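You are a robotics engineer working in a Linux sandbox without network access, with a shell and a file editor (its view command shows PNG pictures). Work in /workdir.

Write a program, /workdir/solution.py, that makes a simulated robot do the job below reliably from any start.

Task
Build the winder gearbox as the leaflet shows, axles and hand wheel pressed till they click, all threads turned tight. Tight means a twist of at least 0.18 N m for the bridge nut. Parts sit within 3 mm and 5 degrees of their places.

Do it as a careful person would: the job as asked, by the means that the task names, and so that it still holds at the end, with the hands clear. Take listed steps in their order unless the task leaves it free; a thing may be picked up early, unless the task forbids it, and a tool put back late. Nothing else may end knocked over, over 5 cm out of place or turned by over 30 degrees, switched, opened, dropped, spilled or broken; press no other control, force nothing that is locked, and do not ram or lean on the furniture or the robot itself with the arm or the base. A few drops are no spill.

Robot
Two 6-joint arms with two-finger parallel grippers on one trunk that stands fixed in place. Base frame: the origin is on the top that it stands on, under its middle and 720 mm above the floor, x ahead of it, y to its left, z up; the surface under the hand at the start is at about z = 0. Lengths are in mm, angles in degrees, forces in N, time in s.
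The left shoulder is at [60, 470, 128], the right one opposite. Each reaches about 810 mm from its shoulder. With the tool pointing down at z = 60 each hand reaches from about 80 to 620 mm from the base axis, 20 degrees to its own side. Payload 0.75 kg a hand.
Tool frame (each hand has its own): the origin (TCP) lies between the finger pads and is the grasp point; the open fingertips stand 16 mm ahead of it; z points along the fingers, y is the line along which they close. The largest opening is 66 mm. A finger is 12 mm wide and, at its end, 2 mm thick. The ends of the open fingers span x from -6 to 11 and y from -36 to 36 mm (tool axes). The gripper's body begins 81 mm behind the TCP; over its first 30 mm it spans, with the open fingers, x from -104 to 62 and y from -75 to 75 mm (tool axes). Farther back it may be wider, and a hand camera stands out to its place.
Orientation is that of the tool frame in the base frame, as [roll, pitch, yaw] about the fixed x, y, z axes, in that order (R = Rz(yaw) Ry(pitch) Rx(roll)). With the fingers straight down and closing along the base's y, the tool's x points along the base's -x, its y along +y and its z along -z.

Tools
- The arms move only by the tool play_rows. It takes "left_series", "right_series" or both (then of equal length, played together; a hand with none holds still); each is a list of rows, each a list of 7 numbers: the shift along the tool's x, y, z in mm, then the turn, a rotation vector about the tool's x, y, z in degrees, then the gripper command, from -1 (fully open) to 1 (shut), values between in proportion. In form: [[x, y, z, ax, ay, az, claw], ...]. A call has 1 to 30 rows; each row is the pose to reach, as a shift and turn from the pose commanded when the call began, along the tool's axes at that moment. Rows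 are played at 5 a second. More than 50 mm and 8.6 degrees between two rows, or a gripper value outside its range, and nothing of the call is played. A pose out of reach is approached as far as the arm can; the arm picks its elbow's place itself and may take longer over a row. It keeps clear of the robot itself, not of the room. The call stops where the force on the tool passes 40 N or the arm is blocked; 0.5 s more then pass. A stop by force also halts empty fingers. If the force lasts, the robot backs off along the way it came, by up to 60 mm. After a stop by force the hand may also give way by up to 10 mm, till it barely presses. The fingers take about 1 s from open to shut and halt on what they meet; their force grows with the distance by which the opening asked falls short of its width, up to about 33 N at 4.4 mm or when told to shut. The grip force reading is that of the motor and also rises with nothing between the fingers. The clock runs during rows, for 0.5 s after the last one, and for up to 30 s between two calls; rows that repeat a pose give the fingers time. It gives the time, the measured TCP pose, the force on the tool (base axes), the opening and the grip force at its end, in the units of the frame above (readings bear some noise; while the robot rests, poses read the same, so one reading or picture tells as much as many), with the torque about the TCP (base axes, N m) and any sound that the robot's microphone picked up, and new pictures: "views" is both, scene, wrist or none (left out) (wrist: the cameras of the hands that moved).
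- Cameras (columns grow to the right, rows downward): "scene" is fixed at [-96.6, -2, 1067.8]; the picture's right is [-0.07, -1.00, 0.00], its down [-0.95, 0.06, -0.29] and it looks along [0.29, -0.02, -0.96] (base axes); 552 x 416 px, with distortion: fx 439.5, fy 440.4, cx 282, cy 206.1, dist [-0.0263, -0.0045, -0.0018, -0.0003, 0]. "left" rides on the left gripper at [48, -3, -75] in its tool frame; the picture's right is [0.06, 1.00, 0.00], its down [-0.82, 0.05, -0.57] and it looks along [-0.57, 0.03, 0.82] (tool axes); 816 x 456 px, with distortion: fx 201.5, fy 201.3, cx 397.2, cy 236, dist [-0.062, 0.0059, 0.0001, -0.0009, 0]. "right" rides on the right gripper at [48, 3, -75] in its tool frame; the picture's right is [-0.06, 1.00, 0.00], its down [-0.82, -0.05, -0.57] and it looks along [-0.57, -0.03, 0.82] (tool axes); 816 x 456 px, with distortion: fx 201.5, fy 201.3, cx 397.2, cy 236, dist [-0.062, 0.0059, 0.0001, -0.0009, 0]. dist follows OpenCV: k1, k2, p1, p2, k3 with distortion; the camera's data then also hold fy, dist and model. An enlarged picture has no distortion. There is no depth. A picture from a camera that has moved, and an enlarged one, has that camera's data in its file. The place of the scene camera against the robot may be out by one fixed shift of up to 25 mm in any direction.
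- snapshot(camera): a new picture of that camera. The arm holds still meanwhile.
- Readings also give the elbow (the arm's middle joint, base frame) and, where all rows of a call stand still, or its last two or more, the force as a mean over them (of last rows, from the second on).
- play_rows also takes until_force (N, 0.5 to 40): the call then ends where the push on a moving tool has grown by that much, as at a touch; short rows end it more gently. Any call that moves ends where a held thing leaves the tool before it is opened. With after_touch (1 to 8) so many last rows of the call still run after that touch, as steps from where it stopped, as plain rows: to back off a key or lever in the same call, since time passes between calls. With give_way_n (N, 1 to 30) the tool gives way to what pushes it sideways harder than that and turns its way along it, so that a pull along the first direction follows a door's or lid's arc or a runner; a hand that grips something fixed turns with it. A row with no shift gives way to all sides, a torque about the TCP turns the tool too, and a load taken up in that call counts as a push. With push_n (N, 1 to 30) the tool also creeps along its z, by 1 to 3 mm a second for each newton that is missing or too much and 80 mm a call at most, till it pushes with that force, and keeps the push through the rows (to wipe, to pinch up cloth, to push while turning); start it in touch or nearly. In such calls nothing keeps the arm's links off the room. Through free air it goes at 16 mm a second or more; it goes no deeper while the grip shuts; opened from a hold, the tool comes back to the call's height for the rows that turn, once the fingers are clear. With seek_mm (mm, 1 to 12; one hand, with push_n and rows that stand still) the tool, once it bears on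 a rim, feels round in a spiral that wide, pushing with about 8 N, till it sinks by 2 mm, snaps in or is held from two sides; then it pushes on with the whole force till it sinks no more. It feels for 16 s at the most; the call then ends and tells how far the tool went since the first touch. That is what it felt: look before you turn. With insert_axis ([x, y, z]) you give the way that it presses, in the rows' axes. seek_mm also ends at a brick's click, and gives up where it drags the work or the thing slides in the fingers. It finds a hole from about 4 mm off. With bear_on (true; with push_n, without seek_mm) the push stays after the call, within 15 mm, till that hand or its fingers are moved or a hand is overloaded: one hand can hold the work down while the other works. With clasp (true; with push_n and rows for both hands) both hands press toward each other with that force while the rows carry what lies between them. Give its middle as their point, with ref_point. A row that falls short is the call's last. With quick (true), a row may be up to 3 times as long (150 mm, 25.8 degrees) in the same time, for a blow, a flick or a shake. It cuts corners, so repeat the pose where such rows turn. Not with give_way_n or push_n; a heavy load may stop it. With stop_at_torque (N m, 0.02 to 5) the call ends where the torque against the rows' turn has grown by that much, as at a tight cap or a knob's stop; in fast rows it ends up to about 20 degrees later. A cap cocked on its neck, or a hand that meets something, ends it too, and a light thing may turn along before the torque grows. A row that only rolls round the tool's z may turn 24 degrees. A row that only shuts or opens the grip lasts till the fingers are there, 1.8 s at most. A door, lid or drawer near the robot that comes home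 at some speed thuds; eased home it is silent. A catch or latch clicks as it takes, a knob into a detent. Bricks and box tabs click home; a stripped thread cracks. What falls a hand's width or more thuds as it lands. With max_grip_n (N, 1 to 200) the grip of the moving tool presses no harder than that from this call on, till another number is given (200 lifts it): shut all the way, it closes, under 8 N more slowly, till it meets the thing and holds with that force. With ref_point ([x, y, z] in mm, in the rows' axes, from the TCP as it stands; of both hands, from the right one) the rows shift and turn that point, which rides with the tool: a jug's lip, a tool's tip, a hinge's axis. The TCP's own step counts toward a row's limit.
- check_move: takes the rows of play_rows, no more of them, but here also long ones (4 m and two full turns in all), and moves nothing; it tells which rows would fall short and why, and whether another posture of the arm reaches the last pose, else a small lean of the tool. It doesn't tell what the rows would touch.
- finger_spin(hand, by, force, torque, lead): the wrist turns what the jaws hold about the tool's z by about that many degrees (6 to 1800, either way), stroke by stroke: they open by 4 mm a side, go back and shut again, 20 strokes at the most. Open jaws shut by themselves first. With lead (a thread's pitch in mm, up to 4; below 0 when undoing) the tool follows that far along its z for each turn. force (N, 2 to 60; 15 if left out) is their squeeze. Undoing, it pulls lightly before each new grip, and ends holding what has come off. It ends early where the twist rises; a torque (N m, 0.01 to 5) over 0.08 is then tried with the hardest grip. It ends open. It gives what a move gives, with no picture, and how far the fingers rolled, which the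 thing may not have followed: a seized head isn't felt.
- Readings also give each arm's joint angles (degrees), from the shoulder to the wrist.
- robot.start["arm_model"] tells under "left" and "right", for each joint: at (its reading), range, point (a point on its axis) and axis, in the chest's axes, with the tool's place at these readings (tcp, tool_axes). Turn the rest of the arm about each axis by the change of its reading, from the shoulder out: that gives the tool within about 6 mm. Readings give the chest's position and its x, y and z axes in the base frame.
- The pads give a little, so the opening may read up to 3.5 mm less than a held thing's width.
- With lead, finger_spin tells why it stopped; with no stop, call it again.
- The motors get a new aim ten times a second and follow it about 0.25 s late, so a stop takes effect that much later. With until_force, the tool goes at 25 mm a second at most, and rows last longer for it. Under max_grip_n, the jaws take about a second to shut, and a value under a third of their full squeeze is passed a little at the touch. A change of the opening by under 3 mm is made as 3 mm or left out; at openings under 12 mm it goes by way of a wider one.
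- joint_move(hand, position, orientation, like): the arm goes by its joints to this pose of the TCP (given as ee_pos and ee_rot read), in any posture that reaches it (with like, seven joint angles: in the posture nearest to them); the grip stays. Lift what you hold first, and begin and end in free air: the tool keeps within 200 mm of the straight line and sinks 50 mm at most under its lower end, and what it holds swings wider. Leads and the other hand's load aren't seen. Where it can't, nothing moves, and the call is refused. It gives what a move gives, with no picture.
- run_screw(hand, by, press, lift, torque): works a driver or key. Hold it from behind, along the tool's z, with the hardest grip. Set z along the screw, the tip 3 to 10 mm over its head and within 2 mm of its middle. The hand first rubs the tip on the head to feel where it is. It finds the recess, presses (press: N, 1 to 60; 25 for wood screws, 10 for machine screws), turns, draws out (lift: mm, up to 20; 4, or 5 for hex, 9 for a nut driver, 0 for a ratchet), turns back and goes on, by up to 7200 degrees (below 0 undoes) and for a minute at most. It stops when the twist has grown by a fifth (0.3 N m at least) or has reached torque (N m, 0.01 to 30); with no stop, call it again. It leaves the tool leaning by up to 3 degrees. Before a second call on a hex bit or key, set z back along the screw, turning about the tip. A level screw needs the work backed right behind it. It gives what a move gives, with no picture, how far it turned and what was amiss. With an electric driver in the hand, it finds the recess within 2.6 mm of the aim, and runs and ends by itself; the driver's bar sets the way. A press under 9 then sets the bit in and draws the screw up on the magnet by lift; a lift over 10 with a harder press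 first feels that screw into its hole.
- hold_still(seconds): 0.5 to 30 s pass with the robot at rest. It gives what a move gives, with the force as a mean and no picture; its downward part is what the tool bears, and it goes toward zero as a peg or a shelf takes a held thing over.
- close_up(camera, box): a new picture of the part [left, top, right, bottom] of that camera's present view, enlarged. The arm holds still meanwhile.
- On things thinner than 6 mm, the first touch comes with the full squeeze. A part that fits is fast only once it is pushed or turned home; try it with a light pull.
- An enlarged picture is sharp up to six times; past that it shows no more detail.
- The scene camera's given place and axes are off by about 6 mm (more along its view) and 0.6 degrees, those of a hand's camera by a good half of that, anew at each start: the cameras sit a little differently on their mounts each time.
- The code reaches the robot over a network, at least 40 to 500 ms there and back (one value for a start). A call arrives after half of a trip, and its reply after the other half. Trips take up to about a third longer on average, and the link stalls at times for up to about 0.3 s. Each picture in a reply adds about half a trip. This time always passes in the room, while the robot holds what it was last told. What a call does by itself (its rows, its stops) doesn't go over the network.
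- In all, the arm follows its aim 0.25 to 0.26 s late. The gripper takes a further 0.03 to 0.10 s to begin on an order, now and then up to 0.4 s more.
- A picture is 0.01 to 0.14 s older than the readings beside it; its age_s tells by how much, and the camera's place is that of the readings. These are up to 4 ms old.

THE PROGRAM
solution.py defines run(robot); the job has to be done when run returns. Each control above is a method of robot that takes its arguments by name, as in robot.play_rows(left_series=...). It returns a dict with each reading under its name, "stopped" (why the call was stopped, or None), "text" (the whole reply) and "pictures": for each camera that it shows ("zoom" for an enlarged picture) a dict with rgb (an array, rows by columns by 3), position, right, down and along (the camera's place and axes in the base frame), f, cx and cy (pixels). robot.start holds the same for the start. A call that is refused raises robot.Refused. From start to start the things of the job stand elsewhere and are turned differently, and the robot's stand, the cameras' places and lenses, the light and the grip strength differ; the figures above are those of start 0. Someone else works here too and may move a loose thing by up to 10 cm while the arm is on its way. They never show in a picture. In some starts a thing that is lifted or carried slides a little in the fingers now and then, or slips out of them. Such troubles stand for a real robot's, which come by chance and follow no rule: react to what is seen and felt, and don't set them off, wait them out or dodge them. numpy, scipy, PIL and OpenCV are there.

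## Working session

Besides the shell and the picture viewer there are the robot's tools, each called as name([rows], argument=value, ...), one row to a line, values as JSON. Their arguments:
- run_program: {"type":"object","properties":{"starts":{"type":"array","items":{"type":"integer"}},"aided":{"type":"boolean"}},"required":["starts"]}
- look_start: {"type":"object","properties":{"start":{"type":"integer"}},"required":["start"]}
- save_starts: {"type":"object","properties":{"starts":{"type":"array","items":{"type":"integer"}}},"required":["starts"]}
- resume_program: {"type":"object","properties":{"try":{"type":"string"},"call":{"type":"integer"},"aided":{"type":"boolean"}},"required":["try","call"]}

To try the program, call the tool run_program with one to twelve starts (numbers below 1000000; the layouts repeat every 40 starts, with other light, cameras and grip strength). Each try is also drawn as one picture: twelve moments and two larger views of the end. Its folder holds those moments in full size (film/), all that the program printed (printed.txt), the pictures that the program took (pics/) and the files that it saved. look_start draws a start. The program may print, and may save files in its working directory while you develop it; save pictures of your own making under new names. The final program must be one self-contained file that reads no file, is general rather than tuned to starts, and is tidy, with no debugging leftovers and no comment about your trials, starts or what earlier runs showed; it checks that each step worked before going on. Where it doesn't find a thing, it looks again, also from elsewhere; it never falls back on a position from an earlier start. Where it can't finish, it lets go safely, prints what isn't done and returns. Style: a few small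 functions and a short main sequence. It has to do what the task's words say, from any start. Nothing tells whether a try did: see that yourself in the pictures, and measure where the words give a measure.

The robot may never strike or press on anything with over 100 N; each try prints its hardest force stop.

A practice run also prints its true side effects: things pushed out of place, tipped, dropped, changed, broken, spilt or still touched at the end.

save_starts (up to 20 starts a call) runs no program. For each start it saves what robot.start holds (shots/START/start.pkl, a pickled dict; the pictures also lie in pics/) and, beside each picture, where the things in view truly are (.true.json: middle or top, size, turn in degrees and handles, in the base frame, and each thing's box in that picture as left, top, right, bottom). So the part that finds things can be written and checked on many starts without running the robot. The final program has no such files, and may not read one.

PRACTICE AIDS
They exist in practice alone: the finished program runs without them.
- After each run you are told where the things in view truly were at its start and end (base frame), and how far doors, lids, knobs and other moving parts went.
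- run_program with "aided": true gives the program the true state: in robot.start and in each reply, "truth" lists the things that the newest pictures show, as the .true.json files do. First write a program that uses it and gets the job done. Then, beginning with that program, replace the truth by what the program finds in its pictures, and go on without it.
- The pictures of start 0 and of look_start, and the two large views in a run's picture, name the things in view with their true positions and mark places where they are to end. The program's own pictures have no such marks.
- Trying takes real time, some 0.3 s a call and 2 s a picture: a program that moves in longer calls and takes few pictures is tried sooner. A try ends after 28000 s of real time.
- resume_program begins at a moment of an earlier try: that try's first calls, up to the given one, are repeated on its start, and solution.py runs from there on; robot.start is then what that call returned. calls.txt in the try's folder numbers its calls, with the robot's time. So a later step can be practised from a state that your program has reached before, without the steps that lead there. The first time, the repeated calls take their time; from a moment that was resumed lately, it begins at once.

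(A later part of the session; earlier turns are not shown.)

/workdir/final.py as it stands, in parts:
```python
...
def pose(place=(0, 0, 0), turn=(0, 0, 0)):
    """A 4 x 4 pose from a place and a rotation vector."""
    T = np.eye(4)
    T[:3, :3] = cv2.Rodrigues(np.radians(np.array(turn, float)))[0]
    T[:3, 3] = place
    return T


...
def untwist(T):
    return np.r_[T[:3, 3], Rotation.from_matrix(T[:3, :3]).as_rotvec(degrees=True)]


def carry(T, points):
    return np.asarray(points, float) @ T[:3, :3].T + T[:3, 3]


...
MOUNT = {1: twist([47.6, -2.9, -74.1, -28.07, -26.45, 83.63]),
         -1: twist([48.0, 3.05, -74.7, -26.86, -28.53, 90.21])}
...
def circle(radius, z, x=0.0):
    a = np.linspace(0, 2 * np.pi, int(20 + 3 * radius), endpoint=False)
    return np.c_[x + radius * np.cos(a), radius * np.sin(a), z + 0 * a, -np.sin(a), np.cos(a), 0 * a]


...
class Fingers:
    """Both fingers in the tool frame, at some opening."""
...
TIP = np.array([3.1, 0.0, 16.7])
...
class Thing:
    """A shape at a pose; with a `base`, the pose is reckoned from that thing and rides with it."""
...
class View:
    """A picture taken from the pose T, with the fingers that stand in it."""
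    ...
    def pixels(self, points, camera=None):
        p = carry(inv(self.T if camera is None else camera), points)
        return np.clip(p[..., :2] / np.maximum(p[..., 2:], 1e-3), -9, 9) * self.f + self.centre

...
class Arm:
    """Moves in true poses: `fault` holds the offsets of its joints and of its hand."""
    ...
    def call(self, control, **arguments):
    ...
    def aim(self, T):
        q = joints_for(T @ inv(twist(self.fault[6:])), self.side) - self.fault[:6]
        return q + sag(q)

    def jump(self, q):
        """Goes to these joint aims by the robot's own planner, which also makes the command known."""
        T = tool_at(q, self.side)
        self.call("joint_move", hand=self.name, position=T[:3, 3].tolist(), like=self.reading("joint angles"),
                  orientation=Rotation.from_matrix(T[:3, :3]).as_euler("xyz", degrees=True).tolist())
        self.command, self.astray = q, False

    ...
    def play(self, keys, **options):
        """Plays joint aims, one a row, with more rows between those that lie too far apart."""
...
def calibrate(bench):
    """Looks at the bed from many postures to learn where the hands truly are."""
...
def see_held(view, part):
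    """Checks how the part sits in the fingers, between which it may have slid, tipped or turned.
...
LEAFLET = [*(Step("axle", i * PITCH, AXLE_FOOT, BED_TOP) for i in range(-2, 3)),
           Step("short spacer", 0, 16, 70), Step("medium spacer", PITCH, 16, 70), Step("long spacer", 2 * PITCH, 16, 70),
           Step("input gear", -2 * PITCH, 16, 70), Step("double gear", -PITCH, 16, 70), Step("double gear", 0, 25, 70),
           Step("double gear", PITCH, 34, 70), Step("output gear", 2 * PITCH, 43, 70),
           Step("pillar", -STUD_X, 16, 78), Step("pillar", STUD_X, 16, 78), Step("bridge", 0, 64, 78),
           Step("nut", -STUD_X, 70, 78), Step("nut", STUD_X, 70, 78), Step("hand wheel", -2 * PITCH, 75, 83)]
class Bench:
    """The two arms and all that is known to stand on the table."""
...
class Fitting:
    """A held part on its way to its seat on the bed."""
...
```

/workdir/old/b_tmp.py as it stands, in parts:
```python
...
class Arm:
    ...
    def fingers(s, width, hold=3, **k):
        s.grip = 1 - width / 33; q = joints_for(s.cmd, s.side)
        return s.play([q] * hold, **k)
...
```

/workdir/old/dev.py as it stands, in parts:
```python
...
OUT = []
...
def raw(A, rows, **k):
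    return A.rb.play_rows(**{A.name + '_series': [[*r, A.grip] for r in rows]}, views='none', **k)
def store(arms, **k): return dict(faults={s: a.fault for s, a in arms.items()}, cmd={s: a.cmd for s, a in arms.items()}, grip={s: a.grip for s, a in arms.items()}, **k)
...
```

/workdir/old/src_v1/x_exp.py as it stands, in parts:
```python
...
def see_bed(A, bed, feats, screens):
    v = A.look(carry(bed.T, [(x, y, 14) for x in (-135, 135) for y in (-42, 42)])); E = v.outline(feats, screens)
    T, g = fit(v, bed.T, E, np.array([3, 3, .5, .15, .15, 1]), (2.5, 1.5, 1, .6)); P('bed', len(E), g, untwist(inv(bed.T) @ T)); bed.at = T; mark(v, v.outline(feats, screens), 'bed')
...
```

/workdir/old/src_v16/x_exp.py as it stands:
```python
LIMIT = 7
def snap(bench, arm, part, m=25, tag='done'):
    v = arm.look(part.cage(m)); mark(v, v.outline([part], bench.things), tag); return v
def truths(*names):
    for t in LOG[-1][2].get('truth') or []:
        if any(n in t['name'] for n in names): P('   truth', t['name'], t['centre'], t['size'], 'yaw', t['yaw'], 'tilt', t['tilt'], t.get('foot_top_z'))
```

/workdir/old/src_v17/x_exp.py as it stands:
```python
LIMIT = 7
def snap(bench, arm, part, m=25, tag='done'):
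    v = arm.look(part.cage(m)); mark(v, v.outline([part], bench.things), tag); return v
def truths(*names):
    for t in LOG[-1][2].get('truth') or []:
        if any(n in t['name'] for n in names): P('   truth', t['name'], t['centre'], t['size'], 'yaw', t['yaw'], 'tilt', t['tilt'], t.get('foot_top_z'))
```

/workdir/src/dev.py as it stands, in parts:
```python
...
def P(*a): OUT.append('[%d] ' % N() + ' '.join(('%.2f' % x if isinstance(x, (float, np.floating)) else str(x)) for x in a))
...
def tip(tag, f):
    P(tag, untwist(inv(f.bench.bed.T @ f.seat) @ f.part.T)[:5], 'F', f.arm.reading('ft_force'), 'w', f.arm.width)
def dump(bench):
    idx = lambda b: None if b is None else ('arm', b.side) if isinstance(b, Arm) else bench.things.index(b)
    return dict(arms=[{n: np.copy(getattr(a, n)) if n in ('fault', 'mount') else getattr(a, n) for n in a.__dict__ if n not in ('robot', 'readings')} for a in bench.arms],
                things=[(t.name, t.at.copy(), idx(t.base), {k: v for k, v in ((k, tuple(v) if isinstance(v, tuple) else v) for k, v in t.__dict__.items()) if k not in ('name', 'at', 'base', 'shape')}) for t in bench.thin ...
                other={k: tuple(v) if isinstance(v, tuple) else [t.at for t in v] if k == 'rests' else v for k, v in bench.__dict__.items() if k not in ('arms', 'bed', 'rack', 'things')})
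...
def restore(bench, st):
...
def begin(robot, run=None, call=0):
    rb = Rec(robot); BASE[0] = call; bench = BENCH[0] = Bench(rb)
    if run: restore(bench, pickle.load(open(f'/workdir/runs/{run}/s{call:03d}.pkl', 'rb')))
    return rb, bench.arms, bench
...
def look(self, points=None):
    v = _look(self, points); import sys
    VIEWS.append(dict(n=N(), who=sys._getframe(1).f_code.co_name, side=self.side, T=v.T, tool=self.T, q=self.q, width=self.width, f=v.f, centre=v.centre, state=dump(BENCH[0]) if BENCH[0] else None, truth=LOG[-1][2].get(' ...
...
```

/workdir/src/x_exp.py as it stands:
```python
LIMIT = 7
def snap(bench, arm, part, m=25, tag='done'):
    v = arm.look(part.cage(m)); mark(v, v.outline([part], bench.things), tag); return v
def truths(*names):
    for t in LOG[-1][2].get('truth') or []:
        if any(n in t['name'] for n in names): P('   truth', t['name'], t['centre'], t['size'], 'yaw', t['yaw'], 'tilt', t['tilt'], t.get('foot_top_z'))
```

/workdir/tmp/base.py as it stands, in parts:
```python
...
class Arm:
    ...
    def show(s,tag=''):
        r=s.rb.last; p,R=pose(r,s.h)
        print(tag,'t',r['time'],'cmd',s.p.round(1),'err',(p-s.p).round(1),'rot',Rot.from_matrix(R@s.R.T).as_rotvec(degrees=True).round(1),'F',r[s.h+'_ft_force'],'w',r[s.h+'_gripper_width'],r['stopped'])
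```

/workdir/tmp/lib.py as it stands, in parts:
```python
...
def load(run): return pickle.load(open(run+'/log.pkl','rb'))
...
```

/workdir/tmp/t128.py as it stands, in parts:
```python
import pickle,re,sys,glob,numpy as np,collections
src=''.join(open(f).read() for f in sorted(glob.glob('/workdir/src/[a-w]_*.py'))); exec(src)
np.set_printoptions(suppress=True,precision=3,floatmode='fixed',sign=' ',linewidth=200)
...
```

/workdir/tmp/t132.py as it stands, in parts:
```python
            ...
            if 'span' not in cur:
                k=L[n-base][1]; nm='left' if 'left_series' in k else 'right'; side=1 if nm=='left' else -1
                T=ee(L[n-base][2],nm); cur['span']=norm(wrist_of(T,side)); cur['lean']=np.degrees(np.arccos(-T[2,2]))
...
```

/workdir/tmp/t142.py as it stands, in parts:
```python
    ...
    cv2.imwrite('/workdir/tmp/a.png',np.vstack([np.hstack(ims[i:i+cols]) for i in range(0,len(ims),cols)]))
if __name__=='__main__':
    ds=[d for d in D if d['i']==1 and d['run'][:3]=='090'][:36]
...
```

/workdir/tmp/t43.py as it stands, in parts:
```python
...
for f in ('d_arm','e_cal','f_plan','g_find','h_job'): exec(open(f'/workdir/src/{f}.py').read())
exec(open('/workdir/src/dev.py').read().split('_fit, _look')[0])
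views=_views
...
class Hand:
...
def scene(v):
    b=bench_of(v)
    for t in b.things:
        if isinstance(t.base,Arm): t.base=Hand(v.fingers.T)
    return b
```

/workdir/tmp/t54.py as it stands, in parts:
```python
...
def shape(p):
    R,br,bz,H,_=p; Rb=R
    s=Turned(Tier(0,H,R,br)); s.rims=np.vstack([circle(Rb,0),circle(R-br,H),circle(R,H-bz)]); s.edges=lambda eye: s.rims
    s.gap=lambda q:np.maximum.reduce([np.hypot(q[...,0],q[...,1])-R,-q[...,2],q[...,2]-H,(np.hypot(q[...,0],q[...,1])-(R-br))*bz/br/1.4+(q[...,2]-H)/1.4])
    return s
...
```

```bash
cd /workdir && cat > tmp/re67.py <<'EOF'
import json, glob, os, pickle, sys
src = ''.join(open(f).read() for f in sorted(glob.glob('/workdir/src/[a-w]_*.py')) if not f.endswith('dev.py')) + open('/workdir/src/dev.py').read() + open('/workdir/src/x_exp.py').read()
os.makedirs('/workdir/tmp/re67', exist_ok=True); os.chdir('/workdir/tmp/re67')
exec(src)
from PIL import Image
def cam(j):
    T = np.eye(4); T[:3, :3] = Rotation.from_matrix(np.array([j['right'], j['down'], j['along']]).T).as_matrix(); T[:3, 3] = j['position']; return T
def pics(run):
    fs = sorted(glob.glob(f'/workdir/runs/{run}/pics/*zoom.json'), key=lambda f: int(os.path.basename(f).split('_')[0]))
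    return fs
log = pickle.load(open('/workdir/runs/100_start67/log.pkl', 'rb'))
start = log[0][2]
def rp(r, n):
    return pose(r[n + '_ee_pos'], Rotation.from_euler('xyz', r[n + '_ee_rot'], degrees=True).as_rotvec(degrees=True))
M = {n: inv(rp(start, n)) @ cam(json.load(open(f'/workdir/runs/100_start67/pics/000_{n}.json'))) for n in ('left', 'right')}
class Fake:
    Refused = Exception
    def __init__(s, run): s.fs = pics(run); s.i = 0; s.start = start; s.w = {'left': 66, 'right': 66}
    def rd(s, n):
        T = cam(json.load(open(s.fs[s.i]))) @ inv(M[n])
        return {n + '_ee_pos': T[:3, 3].tolist(), n + '_ee_rot': Rotation.from_matrix(T[:3, :3]).as_euler('xyz', degrees=True).tolist(), 'text': '', 'stopped': None, n + '_gripper_width': s.w[n], 'time': 0}
    def play_rows(s, **k):
        n = 'left' if 'left_series' in k else 'right'
        s.w[n] = max(4.7, 33 * (1 - k[n + '_series'][-1][6]))
        return s.rd(n)
    def joint_move(s, hand, **k): return s.rd(hand)
    def check_move(s, **k): return {'text': ''}
    def close_up(s, camera, box):
        f = s.fs[s.i]; j = json.load(open(f)); r = s.rd(camera); s.i += 1
        j['rgb'] = np.array(Image.open(f[:-4] + 'png').convert('RGB'))
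        P('pic', os.path.basename(f), camera)
        return dict(r, pictures={'zoom': j})
Arm.play = lambda self, keys, **o: (self.call('play_rows', **{self.name + '_series': [[0] * 6 + [1 - self.opening / 33]]}), setattr(self, 'command', keys[-1]))
Arm.travel = lambda self, T, rest=2: self.play([self.aim(T)])
def make_way(self, arm): pass
Bench.make_way = make_way
if __name__ == '__main__':
    fk = Fake('099_start67')
    rb, arms, bench = begin(fk)
    calibrate(bench)
    print('\n'.join(l for l in OUT)); OUT.clear()
    st = pickle.load(open('/workdir/runs/100_start67/s080.pkl', 'rb'))
    b100 = restore(Bench(fk), st)
    for a, b in zip(arms, b100.arms): print(a.fault, b.fault, untwist(inv(b.mount) @ a.mount), untwist(inv(MOUNT[a.side]) @ a.mount), sep='\n')
    axle = next(t for t in bench.things if t.name == 'axle'); A = arms[0]
    held = b100.held(b100.arms[0]); axle.base, axle.at, axle.stance = A, held.at.copy(), held.stance
    fk.i = [os.path.basename(f) for f in fk.fs].index('109_zoom.json'); A.opening = 0
    f = Fitting(bench, axle, LEAFLET[4])
    for i in range(10):
        A.play([A.command]); v = A.look(); see_held(v, axle); see_bed(bench, v); tip('at', f); P(carry(inv(axle.at), TIP), untwist(inv(held.at) @ axle.at))
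    print('\n'.join(OUT))
EOF
time python3 tmp/re67.py 2>&1 | cut -c1-230
```

```text
[1] pic 006_zoom.json left
[2] rings [72.7, -72.7]
[3] pic 009_zoom.json left
[4]   fit find_fingers 124 0.98 [ 0.48 -0.05  1.19 -0.08]
[4] pic 010_zoom.json left
[5] rings [-72.7, 72.7]
[6] pic 013_zoom.json left
[7] rings [-72.7, 72.7]
[8] pic 017_zoom.json left
[9] rings [-72.7]
[10] pic 020_zoom.json left
[11] rings [-72.7, 72.7]
[12] pic 024_zoom.json left
[13] rings [-72.7, 72.7]
[14] pic 030_zoom.json right
[15]   fit find_fingers 124 1.00 [ 0.38  0.14 -0.17 -0.08]
[15] pic 031_zoom.json right
[16] rings [-72.7, 72.7]
[17] pic 034_zoom.json right
[18] rings [72.7]
[19] pic 038_zoom.json right
[20] rings [-72.7, 72.7]
[21] pic 041_zoom.json right
[22] rings [-72.7, 72.7]
[23] pic 045_zoom.json right
[24] rings [-72.7, 72.7]
[24] calibrated [0.98 0.97 0.96 0.94 0.97 0.98 0.96 0.97 0.96 0.98] [ 0.06  0.05  0.31  0.63 -0.72  1.53] [-0.78  0.24 -0.18  1.81 -0.34 -0.88] [249.14  40.3    0.    -0.    -0.   -99.28]
[ 0.06  0.05  0.31  0.63 -0.72  1.53 -1.08  0.46 -0.23 -0.03  0.37  0.03]
[ 0.07  0.03  0.32  0.54 -0.71  1.64 -0.03  0.15 -0.33  0.01  0.32  0.03]
[-0.01  0.04 -0.17  0.    0.   -0.  ]
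[-3.29  3.37  4.54  0.05 -0.01  0.09]
[-0.78  0.24 -0.18  1.81 -0.34 -0.88  0.4   0.43 -0.19 -0.02  0.1  -0.02]
[-0.59  0.39 -0.31  1.84 -0.1  -0.58  0.61 -0.06 -1.01 -0.14 -0.19 -0.01]
[ 0.    0.04 -0.16  0.    0.   -0.  ]
[ 1.82 -2.38  2.18  0.02 -0.01  0.08]
[25] pic 109_zoom.json left
[26]   fit see_held 117 0.48 [ 0.2   0.05 -0.01  0.01]
[26] held 0.47 0.28 [-0.06 -6.06 -0.02] [-2.54 -0.17 -0.51]
[26]   fit see_bed 375 0.72 [-0.04  0.93 -0.15 -0.02]
[26]   bed 0.80
[26] at [-9.63 -2.72 38.23  4.    4.11] F [1.0, 0.6, 0.2] w 4.70
[26] [-0.05 -0.24 25.91] [-1.77  1.9   0.15  4.11  4.46 -0.01]
[27] pic 115_zoom.json left
[28]   fit see_held 119 0.50 [ 0.08 -0.1   0.    0.01]
[28] held 0.44 0.38 [ 0.03 -0.04 -0.  ] [0.12 0.02 0.03]
[28]   fit see_bed 366 0.74 [ 0.11 -0.31 -0.11 -0.01]
[28]   bed 0.82
[28] at [-11.89  -2.55  28.56   3.48   4.6 ] F [1.0, 0.6, 0.2] w 4.70
[28] [-0.13 -0.12 25.91] [-1.69  1.8   0.14  4.16  4.47  0.  ]
[29] pic 123_zoom.json left
[30]   fit see_held 118 0.51 [ 0.06 -0.18  0.    0.01]
[30] held 0.50 0.36 [-0.02 -3.04 -0.02] [-3.15  0.08 -0.32]
[30]   fit see_bed 399 0.73 [-0.23  0.12  0.03  0.01]
[30]   bed 0.81
[30] at [-14.24   0.81  47.9    6.1    6.67] F [1.0, 0.6, 0.2] w 4.70
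[30] [ 1.18 -1.25 26.5 ] [-4.05  3.91  0.01  6.23  6.7   0.  ]
[31] pic 139_zoom.json left
[32]   fit see_held 117 0.45 [ 0.04 -0.03 -0.    0.  ]
[32] held 0.50 0.46 [-0.02 -0.03 -0.01] [-0.46 -0.01  0.02]
[32]   fit see_bed 384 0.73 [ 0.21 -0.   -0.11 -0.02]
[32]   bed 0.84
[32] at [-14.86  -1.04  39.27   5.97   6.85] F [1.0, 0.6, 0.2] w 4.70
[32] [ 1.47 -1.55 26.65] [-4.37  4.22 -0.07  6.23  6.73  0.01]
[33] pic 152_zoom.json left
[34]   fit see_held 116 0.53 [ 0.02  0.04 -0.    0.  ]
[34] held 0.56 0.48 [ 0.01 -0.03 -0.  ] [-0.02 -0.04 -0.  ]
[34]   fit see_bed 372 0.73 [-0.01 -0.04 -0.06  0.  ]
[34]   bed 0.83
[34] at [-14.64  -0.13  27.81   5.8    6.6 ] F [1.0, 0.6, 0.2] w 4.70
[34] [ 1.45 -1.58 26.65] [-4.35  4.26 -0.07  6.25  6.75  0.01]
[35] pic 162_zoom.json left
[36]   fit see_held 116 0.43 [ 0.03 -0.05 -0.   -0.  ]
[36] held 0.50 0.49 [-0.01 -0.04 -0.  ] [0.05 0.01 0.02]
[36]   fit see_bed 398 0.75 [-0.16 -0.02  0.08  0.03]
[36]   bed 0.81
[36] at [-15.13   0.37  46.52   5.92   6.25] F [1.0, 0.6, 0.2] w 4.70
[36] [ 1.4  -1.53 26.66] [-4.32  4.22 -0.08  6.27  6.79  0.01]
[37] pic 166_zoom.json left
[38]   fit see_held 119 0.53 [ 0.29 -0.12 -0.    0.  ]
[38] held 0.54 0.45 [-0.06 -3.04 -0.02] [-2.01 -0.12 -1.45]
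[38]   fit see_bed 383 0.73 [ 0.19  0.02 -0.01 -0.01]
[38]   bed 0.83
[38] at [-16.12   1.92  38.18   7.6    8.82] F [1.0, 0.6, 0.2] w 4.70
[38] [ 2.01 -2.3  26.07] [-5.84  5.81  1.07  8.31  9.04  0.01]
[39] pic 174_zoom.json left
[40]   fit see_held 118 0.44 [ 0.02 -0.02 -0.   -0.  ]
[40] held 0.50 0.51 [-0.   -0.03 -0.  ] [-0.97  0.    0.01]
[40]   fit see_bed 379 0.74 [-0.11  0.18 -0.04 -0.  ]
[40]   bed 0.83
[40] at [-16.28   3.04  30.29   7.83   8.74] F [1.0, 0.6, 0.2] w 4.70
[40] [ 2.66 -2.92 26.42] [-6.54  6.47  0.92  8.32  9.07  0.  ]
[41] pic 180_zoom.json left
[42]   fit see_held 118 0.45 [ 0.11 -0.13 -0.   -0.  ]
[42] held 0.52 0.49 [-0.   -0.08  0.  ] [0.66 0.01 0.06]
[42]   fit see_bed 409 0.76 [ 0.16 -0.17  0.05  0.02]
[42]   bed 0.83
[42] at [-19.23   4.11  43.33   9.74  11.38] F [1.0, 0.6, 0.2] w 4.70
[42] [ 2.17 -2.44 26.26] [-6.07  6.01  0.95  8.38  9.13  0.  ]
[43] pic 188_zoom.json left
[44]   fit see_held 118 0.45 [-0.02  0.07  0.   -0.01]
[44] held 0.51 0.54 [ 0.01 -0.01  0.01] [-0.06 -0.03 -0.02]
[44]   fit see_bed 409 0.76 [ 0.03 -0.07  0.05 -0.01]
[44]   bed 0.81
[44] at [-18.37   3.8   39.8   10.22  10.84] F [1.0, 0.6, 0.2] w 4.70
[44] [ 2.2  -2.5  26.26] [-6.09  6.07  0.97  8.39  9.12 -0.01]
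real	0m30.169s
user	0m30.902s
sys	0m0.568s
```

```bash
cd /workdir && cat > tmp/v67.py <<'EOF'
import cv2, numpy as np, json
def crop(f, j):
    im = cv2.imread(f); j = json.load(open(j))
    # same place relative to the principal point
    cx, cy = j['cx'] + 0.06 * j['f'], j['cy'] - 0.13 * j['f']; s = j['f'] / 1800
    Mx = np.array([[s, 0, cx - 150 * s], [0, s, cy - 350 * s]])
    return cv2.warpAffine(im, Mx, (300, 700), flags=cv2.INTER_CUBIC | cv2.WARP_INVERSE_MAP)
g = lambda im: (255 * (im / 255) ** 0.7).astype(np.uint8)
R = 'runs/099_start67/pics/'
a = [g(crop('runs/100_start67/pics/107_zoom.png', 'runs/100_start67/pics/107_zoom.json'))] + [g(crop(R + f'{n}_zoom.png', R + f'{n}_zoom.json')) for n in (109, 115, 123, 188, 1000)]
b = [crop('runs/100_start67/m084_held.jpg', 'runs/100_start67/pics/107_zoom.json')] + [crop(f'tmp/re67/m{m:03d}_held.jpg', R + f'{n}_zoom.json') for n, m in ((109, 26), (115, 28), (123, 30), (188, 44), (188, 44))]
cv2.imwrite('tmp/a.png', np.vstack([np.hstack(a), np.hstack(b)]))
EOF
python3 tmp/v67.py
```

```text
(no output)
```

View /workdir/tmp/a.png

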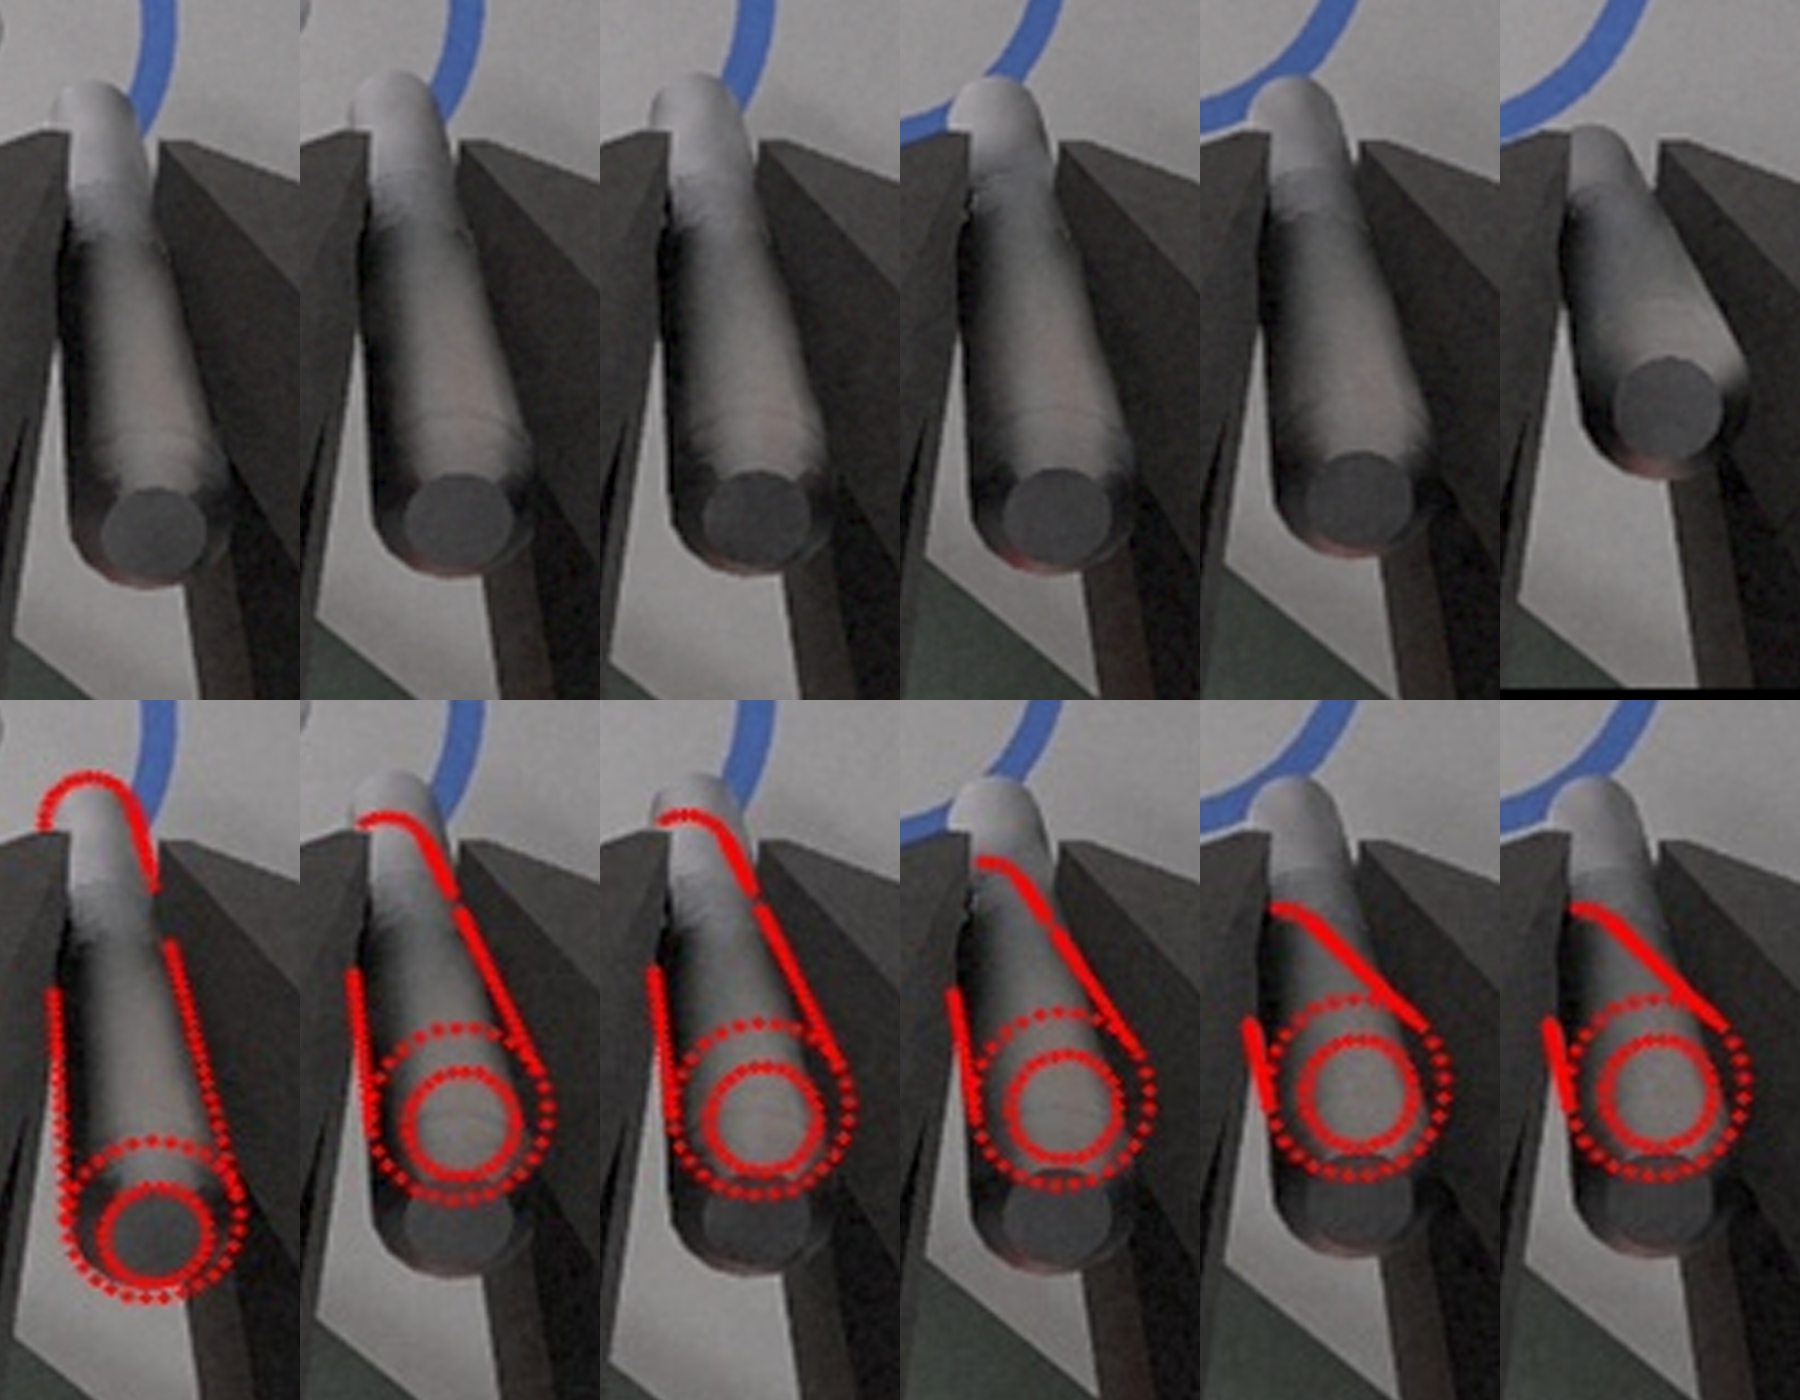

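```bash
cd /workdir; sed -n 1,135p src/b_shapes.py; ls -t tmp/*.py | head -12; grep -l "see_held" tmp/*.py | xargs ls -t | head -5
```

```text
# ---------------------------------------------------------------- shapes

Tier = namedtuple("Tier", "foot top radius bevel teeth", defaults=(0, None))


def strokes(corners, spacing=1.0):
    """Points along a chain of corners, each with its direction, as rows of six."""
    corners = np.asarray(corners, float)
    rows = []
    for a, b in zip(corners, corners[1:]):
        count = max(1, round(norm(b - a) / spacing))
        rows += [np.r_[a + (b - a) * (i + 0.5) / count, unit(b - a)] for i in range(count)]
    return np.array(rows)


def circle(radius, z, x=0.0):
    a = np.linspace(0, 2 * np.pi, int(20 + 3 * radius), endpoint=False)
    return np.c_[x + radius * np.cos(a), radius * np.sin(a), z + 0 * a, -np.sin(a), np.cos(a), 0 * a]


def toothed(count, flank, z):
    """The rim of a toothed face with a gap at angle 0; `flank` runs from a tooth's middle on, as (pitches, radius)."""
    pitches, r = np.transpose([(-s, r) for s, r in flank[:0:-1]] + flank)
    angles = 2 * np.pi / count * (np.arange(count)[:, None] + 0.5 + pitches)
    return np.vstack([strokes(np.c_[r * np.cos(a), r * np.sin(a), z + 0 * a], 2) for a in angles])


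class Turned:
    """A round part standing on its foot: tiers about a bore with a bevelled mouth."""

    def __init__(self, *tiers, bore=0.0, mouth=0.0):
        self.tiers, self.bore = tiers, bore + mouth
        self.height, self.radius = tiers[-1].top, max(tier.radius for tier in tiers)
        self.half = np.array([self.radius, self.radius, self.height / 2])
        self.face = max(tiers, key=lambda tier: tier.radius).top
        self.body = max(tiers, key=lambda tier: (tier.top - tier.foot) * tier.radius ** 2)
        self.middle = (self.body.foot + self.body.top) / 2
        self.patch = circle((bore + tiers[-1].radius) / 2, self.height)[:, :3]
        teeth = [tier.teeth[0] for tier in tiers if tier.teeth]
        self.toothed, self.yaws = bool(teeth), [0]
        self.turns = np.arange(0, 360 / min(teeth), 90 / max(teeth)) if teeth else [0]
        rims = [circle(self.bore, self.height)] if bore else []
        rims += [circle(bore, self.height - mouth)] if mouth else []
        for foot, top, radius, bevel, teeth in tiers:
            if teeth:
                rims.append(toothed(*teeth, top))
            else:
                rims += [circle(radius, foot), circle(radius - bevel, top)]
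                rims += [circle(radius, top - bevel)] if bevel else []
        self.rims = np.vstack(rims)

    def edges(self, eye):
        found = [self.rims]
        for tier in self.tiers:
            for side in (1, -1) if not tier.teeth else ():
                a = np.arctan2(eye[1], eye[0]) + side * np.arccos(min(1, tier.radius / norm(eye[:2])))
                x, y = tier.radius * np.cos(a), tier.radius * np.sin(a)
                found.append(strokes([(x, y, tier.foot), (x, y, tier.top - tier.bevel)], 1.5))
        return np.vstack(found)

    def gap(self, p):
        r, z = np.hypot(p[..., 0], p[..., 1]), p[..., 2]
        outside = [np.max([r - radius, foot - z, z - top, (r - radius + z - top + bevel) / 2], axis=0)
                   for foot, top, radius, bevel, _ in self.tiers]
        return np.maximum(np.min(outside, axis=0), self.bore - r if self.bore else -r - 9)


class Lying:
    """A round part tilted onto its side, with its foot toward x and the middle of its body over the origin."""

    def __init__(self, shape, tilt=90):
        foot, top, radius = shape.body[:3]
        self.solid, self.body, self.tilt = Turned(*(Tier(*tier[:4]) for tier in shape.tiers)), shape.body, tilt
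        self.at = spin(1, -tilt - heading((top - foot, shape.radius - radius))) @ shift(0, 0, -shape.middle)
        self.at[2, 3] -= carry(self.at, self.solid.rims[:, :3])[:, 2].min()
        self.face = self.middle = carry(self.at, UP * shape.middle)[2]
        self.rims = carry(self.at, self.solid.rims[:, :3])
        self.half, self.height = abs(self.rims).max(0), self.middle + radius
        self.patch = carry(self.at, strokes([(radius, 0, foot + 1), (radius, 0, top - 1)])[:, :3])
        self.toothed, self.turns, self.yaws = False, range(-9, 10, 3), range(0, 360 if shape.toothed else 180, 10)

    def edges(self, eye):
        return moved(self.at, self.solid.edges(carry(inv(self.at), eye)))

    def gap(self, p):
        return self.solid.gap(carry(inv(self.at), p))


def upturned(shape, bore=3.15):
    tiers = [Tier(shape.height - top, shape.height - foot, *rest) for foot, top, *rest in shape.tiers]
    return Turned(*tiers[::-1], bore=bore)


class Plate:
    """A slab with rounded corners and circles, as (x, radius), on its top."""

    def __init__(self, length, width, foot, height, corner, circles=()):
        self.half = np.array([length, width, height]) / 2
        self.height = self.face = height
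        self.patch = circle(10, height)[:, :3]
        self.toothed, self.turns, self.yaws = False, np.arange(-2.1, 2.2, 0.7), range(0, 180, 20)
        x, y = self.half[:2]
        sides = [strokes(ends, 3) for z in (foot, height) for s in (1, -1)
                 for ends in ([(corner - x, s * y, z), (x - corner, s * y, z)],
                              [(s * x, corner - y, z), (s * x, y - corner, z)])]
        self.rims = np.vstack(sides + [circle(radius, height, at) for at, radius in circles])

    def edges(self, eye):
        return self.rims

    def gap(self, p):
        return (abs(p - UP * self.half) - self.half).max(-1)


class Fingers:
    """Both fingers in the tool frame, at some opening."""

    def __init__(self, width):
        self.width = width

    def edges(self, eye):
        return np.vstack([strokes((chain + [0, self.width / 2, 0]) * [1, s, 1])
                          for s in (1, -1) for chain in FINGER_EDGES])

    def gap(self, p):
        x, y, back = p[..., 0], abs(p[..., 1]) - self.width / 2, TIP[2] - p[..., 2]
        return np.max([-back, back - 100, 0.105 * back - y, y - np.interp(back, (0, 56, 96), (2, 26, 30)),
                       np.interp(back, (0, 70), (TIP[0] - 5, -29)) - x,
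                       x - np.interp(back, (0, 54, 70), (TIP[0] + 5, 20, 30))], axis=0)


TIP = np.array([3.1, 0.0, 16.7])
FINGER_EDGES = TIP + [[(5, 2, 0), (10.5, 14.3, -28)], [(5, 0, 0), (-5, 0, 0)], [(-5, 0, 0), (-11.7, 1.85, -20)]]
tmp/v67.py
tmp/re67.py
tmp/e234.py
tmp/t165.py
tmp/t164.py
tmp/t163.py
tmp/e233.py
tmp/t162.py
tmp/e232.py
tmp/e231.py
tmp/e230.py
tmp/t161.py
tmp/re67.py
tmp/t163.py
tmp/t143.py
tmp/e200.py
tmp/v2.py
```

```bash
cd /workdir && sed -n 135,212p src/b_shapes.py; cat tmp/t163.py; cat tmp/t165.py; cat tmp/v2.py | head -40; ls runs/*/views.pkl | wc -l
```

```text
FINGER_EDGES = TIP + [[(5, 2, 0), (10.5, 14.3, -28)], [(5, 0, 0), (-5, 0, 0)], [(-5, 0, 0), (-11.7, 1.85, -20)]]

PITCH, STUD_X, BED_TOP, AXLE_FOOT, REST_TOP = 36.35, 115.0, 16.0, 6.0, 12.0
WHEEL_TEETH = 24, [(0, 25.7), (0.075, 25.7), (0.225, 24), (0.3, 21.5), (0.5, 21.5)]
PINION_TEETH = 12, [(0, 13.7), (0.06, 13.7), (0.225, 12), (0.26, 9.5), (0.5, 9.5)]
LOBES = 12, [(0, 13), (0.3, 11.9), (0.5, 11.7)]


def tube(height):
    return Turned(Tier(0, height, 6.5, 0.4), bore=3.15, mouth=0.6)


SHAPES = {
    "bed": Plate(260, 76.1, 2.6, BED_TOP, 8, [(i * PITCH, 3) for i in range(-2, 3)]
                 + [(i * PITCH, radius) for i in (-2, 2) for radius in (14.15, 16.95)]),
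    "bridge": Plate(256, 30, 0, 6, 10, [(x, 3.45) for x in (-STUD_X, -PITCH, 0, PITCH, 2 * PITCH, STUD_X)]
                    + [(-2 * PITCH, 7.45)]),
    "rack": Plate(190, 40, 0, 24, 4, [(38 * i, 3.7) for i in range(-2, 3)]), "rest": Plate(170, 46, 0, 12, 2),
    "stud": Turned(Tier(0, 62, 3, 1.2)),
    "axle": Turned(Tier(1.2, 64, 3, 1.2)),
    "short spacer": tube(9), "medium spacer": tube(18), "long spacer": tube(27), "pillar": tube(48),
    "input gear": Turned(Tier(0, 8, 13.7, 0, PINION_TEETH), Tier(8, 59, 7, 0.4), Tier(59, 67, 5, 0.4),
                         bore=3.15, mouth=0.5),
    "double gear": Turned(Tier(0, 8, 25.7, 0, WHEEL_TEETH), Tier(8, 17, 13.7, 0, PINION_TEETH), bore=3.15),
    "output gear": Turned(Tier(0, 8, 25.7, 0, WHEEL_TEETH), Tier(8, 20, 15.3), bore=3.15),
    "nut": Turned(Tier(0, 4, 6.5), Tier(4, 15, 13, 0, LOBES), bore=3.15),
    "hand wheel": Turned(Tier(0, 15, 21, 2)),
}
FALLEN = {"lying " + name: Lying(shape) for name, shape in SHAPES.items() if shape.half[0] < 14 and name != "stud"}
FALLEN.update({"upturned " + name: upturned(SHAPES[name], bore)
               for name, bore in (("double gear", 3.15), ("output gear", 3.15), ("nut", 3.15), ("hand wheel", 5))})
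FALLEN["tipped nut"] = Lying(SHAPES["nut"], 33)
SHAPES.update(FALLEN)

NOWHERE = shift(0, 0, -999)


class Thing:
    """A shape at a pose; with a `base`, the pose is reckoned from that thing and rides with it."""

    def __init__(self, name, at, base=None, shape=None):
        self.name, self.at, self.base, self.shape = name, at, base, shape or SHAPES[name]
        self.kind = re.sub("^(lying|upturned|tipped) ", "", name)  # its name when upright
        self.step = None  # the leaflet's step that it was fitted for
        self.origin = self.stance = None  # while held: where it stood, and the hand's yaw and lean for placing it
        self.turned, self.tight = 0, False  # of a nut

    @property
    def T(self):
        return self.at if self.base is None else self.base.T @ self.at

    @T.setter
    def T(self, T):
        self.at = T if self.base is None else inv(self.base.T) @ T

    def take_for(self, name):
        self.name, self.shape = name, SHAPES[name]

    def lose(self):
        self.at, self.base, self.step, self.turned = NOWHERE, None, None, 0
        self.take_for(self.kind)

    def gap(self, points):
        """Roughly how far these points lie outside of it."""
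        return self.shape.gap(carry(inv(self.T), points))

    @property
    def place(self):
        return self.T[:3, 3]

    @property
    def lost(self):
        return self.place[2] < NOWHERE[2, 3] / 2

    def cage(self, margin):
        """The corners of a box round it."""
        x, y = self.shape.half[:2] + margin
        return carry(self.T, [(i * x, j * y, z) for i in (1, -1) for j in (1, -1) for z in (0, self.shape.height)])
exec(open('/workdir/tmp/t43.py').read())
import resource
def mark(*a): pass
ims=[]
for run in sys.argv[1:]:
    for v in views(run):
        if v.who!='line_up': continue
        b=scene(v); p=[t for t in b.things if isinstance(t.base,Hand)]
        if not p or p[0].name!='axle': continue
        def P(*a): print(run,v.n,'%.1fs'%(time.time()-t0),*[np.round(x,2) if not isinstance(x,str) else x for x in a],flush=True)
        t0=time.time(); see_held(v,p[0])
        if run=='097_start61' and v.n in (156,190): ims.append(draw(v,v.outline(p)))
if ims: cv2.imwrite('tmp/a.png',np.hstack(ims))
exec(open('/workdir/tmp/t43.py').read())
for v in views('090_start40'):
    if v.n not in (86,96): continue
    b=scene(v); part=[t for t in b.things if isinstance(t.base,Hand)][0]; hand=part.base.T; view=v
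    moves = np.array(list(product(np.arange(-7, 7.1, 0.5), [0], range(-9, 10)))) @ hand[:3, :3].T
    costs = norm(moves, axis=1) / 33 + (moves @ unit(part.place - view.T[:3, 3]) / 12) ** 2
    print(v.n)
    for tilt in range(-6,22,3):
        tipped = hand @ pose(TIP, (0, tilt, 0)) @ pose(-TIP) @ part.at
        edges = view.outline([Thing(part.name, tipped)])
        heights = carry(inv(tipped), edges[:, :3])[:, 2]
        ends = edges[(heights < 1.3) | (heights > 63.9)]
        s = match(view, np.vstack([edges] + [ends] * 6), moves, 0.4); i=(s-costs).argmax()
        print(tilt,len(edges),len(ends),'%.2f %.2f'%(s[i],(s-costs)[i]),moves[i]@hand[:3,:3], 'foot %.2f top %.2f'%tuple(match(view,np.vstack([e]*3),moves[i:i+1],0.4)[0] for e in (edges[heights<1.3],edges[heights>63.9])))
ims=[]
for v in views('090_start40'):
    if v.who=='find_fingers' or v.n in (80,79,78,77,86):
        print(v.n,v.who,v.side,[untwist(inv(MOUNT[a['side']])@a['mount']) for a in v.state['arms']],[a['fingers_seen'] for a in v.state['arms']])
        if v.n>70:
            b=scene(v); im=draw(v,moved(v.fingers.T,v.fingers.shape.edges(None)),(0,255,0)); ims.append(draw(v,v.outline([t for t in b.things if t.name=='axle']),im=im))
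cv2.imwrite('tmp/a.png',np.hstack(ims[-2:]))
def see_held(view, part):
    hand, options = part.base.T, []
    before = part.at
    moves = np.array(list(product(np.arange(-7, 7.1, 0.5), [0], range(-9, 10)))) @ hand[:3, :3].T
    costs = norm(moves, axis=1) / 33 + (moves @ unit(part.place - view.T[:3, 3]) / 12) ** 2
    costs *= 1 if part.name in ("axle", "nut", "short spacer") else 0.25
    tall = part.name == "pillar"
    for tilt, turn in product(np.arange(-18, 19, 3), part.shape.turns if part.shape.toothed else [0]):
        guess = Thing(part.name, hand @ pose(TIP, (0, tilt, 0)) @ pose(-TIP) @ part.at @ spin(2, turn))
        edges = view.outline([guess])
        foot = edges[carry(inv(guess.T), edges[:, :3])[:, 2] < 1.3]
        scores = match(view, np.vstack([edges] + [foot] * 10 * tall), moves, 0.4) - costs
        options.append((scores.max() - abs(tilt) / 50, pose(moves[scores.argmax()]) @ guess.T))
    score, T = max(options, key=first)
    part.T = fit(view, T, view.outline([Thing(part.name, T)]), np.array([0.5, 0.5, 0.2, 0.3, 0.3, 3]), (0.8, 0.6, 0.4))[0]
    P('held', support(view, [part]), score, untwist(part.at @ inv(before))[3:], (part.at - before)[:3, 3])
160
```

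```bash
cd /workdir && cat tmp/t43.py; for r in runs/*/views.pkl; do d=$(dirname $r); n=$(ls $d | grep -c "_held.jpg"); [ $n -gt 10 ] && echo -n "$(basename $d):$n "; done; echo; free -m; nproc
```

```text
exec(open('/workdir/tmp/off.py').read())
_views=views
for f in ('d_arm','e_cal','f_plan','g_find','h_job'): exec(open(f'/workdir/src/{f}.py').read())
exec(open('/workdir/src/dev.py').read().split('_fit, _look')[0])
views=_views
class R: start={}
def bench_of(v): return restore(Bench(R),v.state)

class Hand:
    def __init__(s,T): s.T=T
def scene(v):
    b=bench_of(v)
    for t in b.things:
        if isinstance(t.base,Arm): t.base=Hand(v.fingers.T)
    return b
039_start12:26 039_start8:24 048_start1:16 048_start2:43 048_start5:27 048_start6:26 048_start7:26 048_start8:34 052_start1:62 052_start10:56 052_start11:52 052_start3:54 052_start4:44 052_start5:40 052_start7:44 052_start9:36 083_start12:32 083_start13:46 083_start14:50 083_start16:26 083_start17:58 083_start18:82 083_start19:52 083_start20:58 086_start18:60 086_start21:62 086_start22:166 086_start23:58 086_start24:60 086_start25:48 086_start26:56 086_start29:48 088_start12:48 088_start16:24 088_start22:168 088_start27:48 088_start28:50 088_start30:52 088_start31:52 088_start32:70 090_start40:166 090_start41:56 090_start42:52 090_start43:66 090_start44:48 090_start45:50 090_start46:42 090_start47:48 091_start48:28 091_start49:48 091_start50:48 091_start51:54 091_start52:48 091_start53:48 091_start54:48 091_start55:50 095_start17:46 095_start19:34 095_start21:64 097_start60:60 097_start61:34 
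               total        used        free      shared  buff/cache   available
Mem:            3984         360        3467          13         415        3624
Swap:              0           0           0
2
```

```bash
cd /workdir && cat tmp/off.py | head -40; cat > tmp/t170.py <<'EOF'
exec(open('/workdir/tmp/t43.py').read())
import glob
out=[]
for run in sorted(os.path.basename(os.path.dirname(f)) for f in glob.glob('/workdir/runs/*/views.pkl')):
    if not (run[:3] in ('052','083','086','088','090','091','095','097','100')): continue
    try:
        for v in views(run):
            if v.who!='line_up': continue
            b=scene(v); p=[t for t in b.things if isinstance(t.base,Hand)]
            if not p or p[0].name!='axle': continue
            uv=v.pixels(carry(p[0].T,np.array([[0,0,0],[0,0,64]])))
            lo=np.maximum(uv.min(0)-[50,70],0).astype(int); hi=np.minimum(uv.max(0)+[50,70],v.size).astype(int)
            out.append(dict(run=run,n=v.n,rgb=(v.rgb[lo[1]:hi[1],lo[0]:hi[0]]-8).astype(np.uint8),f=v.f,c=v.centre-lo,T=v.T,hand=v.fingers.T,w=v.fingers.shape.width,at=p[0].at))
    except Exception as e: print(run,repr(e)[:80])
pickle.dump(out,open('/workdir/tmp/ax.pkl','wb')); print(len(out))
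EOF
time python3 tmp/t170.py
```

```text
import sys,pickle,glob,time
for f in ('a_math','b_shapes','c_vision'): exec(open(f'/workdir/src/{f}.py').read())
sys.path.insert(0,'/workdir/tmp'); from tile import tile
np.set_printoptions(suppress=True, linewidth=200, precision=2)
def ee(r,n): return pose(r[n+'_ee_pos'],Rotation.from_euler('xyz',r[n+'_ee_rot'],degrees=True).as_rotvec(degrees=True))
def setfault(v,fault):
    v.tool=tool_at(v.q+fault[:6],v.side); v.T=v.tool@twist(fault[6:])@MOUNT[v.side]; v.fingers=Thing('fingers',v.tool,shape=Fingers(v.width))
def zooms(run,faults=None):
    L=pickle.load(open(f'/workdir/runs/{run}/log.pkl','rb')); out=[]
    for i,(n,k,r) in enumerate(L):
        if n=='close_up' and k['camera']!='scene':
            nm=k['camera']; side=1 if nm=='left' else -1
            v=View(r['pictures']['zoom'],None,None); v.side=side; v.i=i; v.q=joints_for(ee(last,nm),side); v.width=last[nm+'_gripper_width']; v.truth=r.get('truth')
            setfault(v,faults[side] if faults else np.zeros(12)); out.append(v)
        elif 'left_ee_pos' in r: last=r
    return out
def draw(v,pts,col=(0,0,255),im=None,gamma=.7):
    if im is None: im=(255*((v.rgb[...,::-1]-8)/255)**gamma).astype(np.uint8).copy()
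    for u in v.pixels(pts[:,:3]): cv2.circle(im,(int(u[0]*8),int(u[1]*8)),7,col,-1,cv2.LINE_AA,3)
    return im
TRUTH=pickle.load(open('/workdir/tmp/allt.pkl','rb'))
def views(run):
    V=pickle.load(open(f'/workdir/runs/{run}/views.pkl','rb')); F=sorted(glob.glob(f'/workdir/runs/{run}/pics/*zoom*.png'),key=lambda f:int(f.split('/')[-1].split('_')[0]))[-len(V):]; out=[]
    for d,f in zip(V,F):
        v=View(dict(rgb=cv2.imread(f)[...,::-1],f=d['f'][0],fy=d['f'][1],cx=d['centre'][0],cy=d['centre'][1]),d['T'],Thing('fingers',d['tool'],shape=Fingers(d['width'])))
        v.__dict__.update({k:d[k] for k in ('n','who','side','q','state','truth','tool')}); v.file=f; yield v
275
real	1m48.881s
user	1m37.375s
sys	0m3.929s
```

```bash
cd /workdir && cat > tmp/axlib.py <<'EOF'
exec(open('/workdir/tmp/t43.py').read())
def mark(*a): pass
def P(*a): pass
D=pickle.load(open('/workdir/tmp/ax.pkl','rb'))
def mk(d):
    v=View(dict(rgb=d['rgb'],f=d['f'][0],fy=d['f'][1],cx=d['c'][0],cy=d['c'][1]),d['T'],Thing('fingers',d['hand'],shape=Fingers(d['w'])))
    return v,Thing('axle',d['at'].copy(),Hand(d['hand']))
def crop(v,im,part,W=150,H=330):
    uv=v.pixels(carry(part.base.T,TIP[None]))[0]; s=v.f[0]/850
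    Mx=np.array([[s,0,uv[0]-W/2*s+8*s],[0,s,uv[1]-90*s]])
    return cv2.warpAffine(im,Mx,(W,H),flags=cv2.INTER_CUBIC|cv2.WARP_INVERSE_MAP)
def show(v,part,pts=None):
    im=(255*((v.rgb[...,::-1]-8)/255)**.65).astype(np.uint8).copy(); c=crop(v,im,part)
    if pts is not None:
        uv0=v.pixels(carry(part.base.T,TIP[None]))[0]; s=v.f[0]/850
        for u in v.pixels(pts[:,:3]):
            p=(u-[uv0[0]-75*s+8*s,uv0[1]-90*s])/s; cv2.circle(c,(int(p[0]*8),int(p[1]*8)),5,(0,0,255),-1,cv2.LINE_AA,3)
    return c
def sheet(ims,cols=12):
    ims=ims+[ims[0]*0]*(-len(ims)%cols); cv2.imwrite('/workdir/tmp/a.png',np.vstack([np.hstack(ims[i:i+cols]) for i in range(0,len(ims),cols)]))
EOF
cat > tmp/t171.py <<'EOF'
exec(open('/workdir/tmp/axlib.py').read())
ims=[]; seen=set()
for d in D:
    if d['run'] in seen: continue
    seen.add(d['run']); v,p=mk(d); c=show(v,p); cv2.putText(c,d['run'][9:]+' %d'%d['n'],(2,12),0,.45,(0,255,255)); ims.append(c)
sheet(ims[-48:])
EOF
time python3 tmp/t171.py
```

```text
real	0m1.172s
user	0m1.152s
sys	0m0.153s
```

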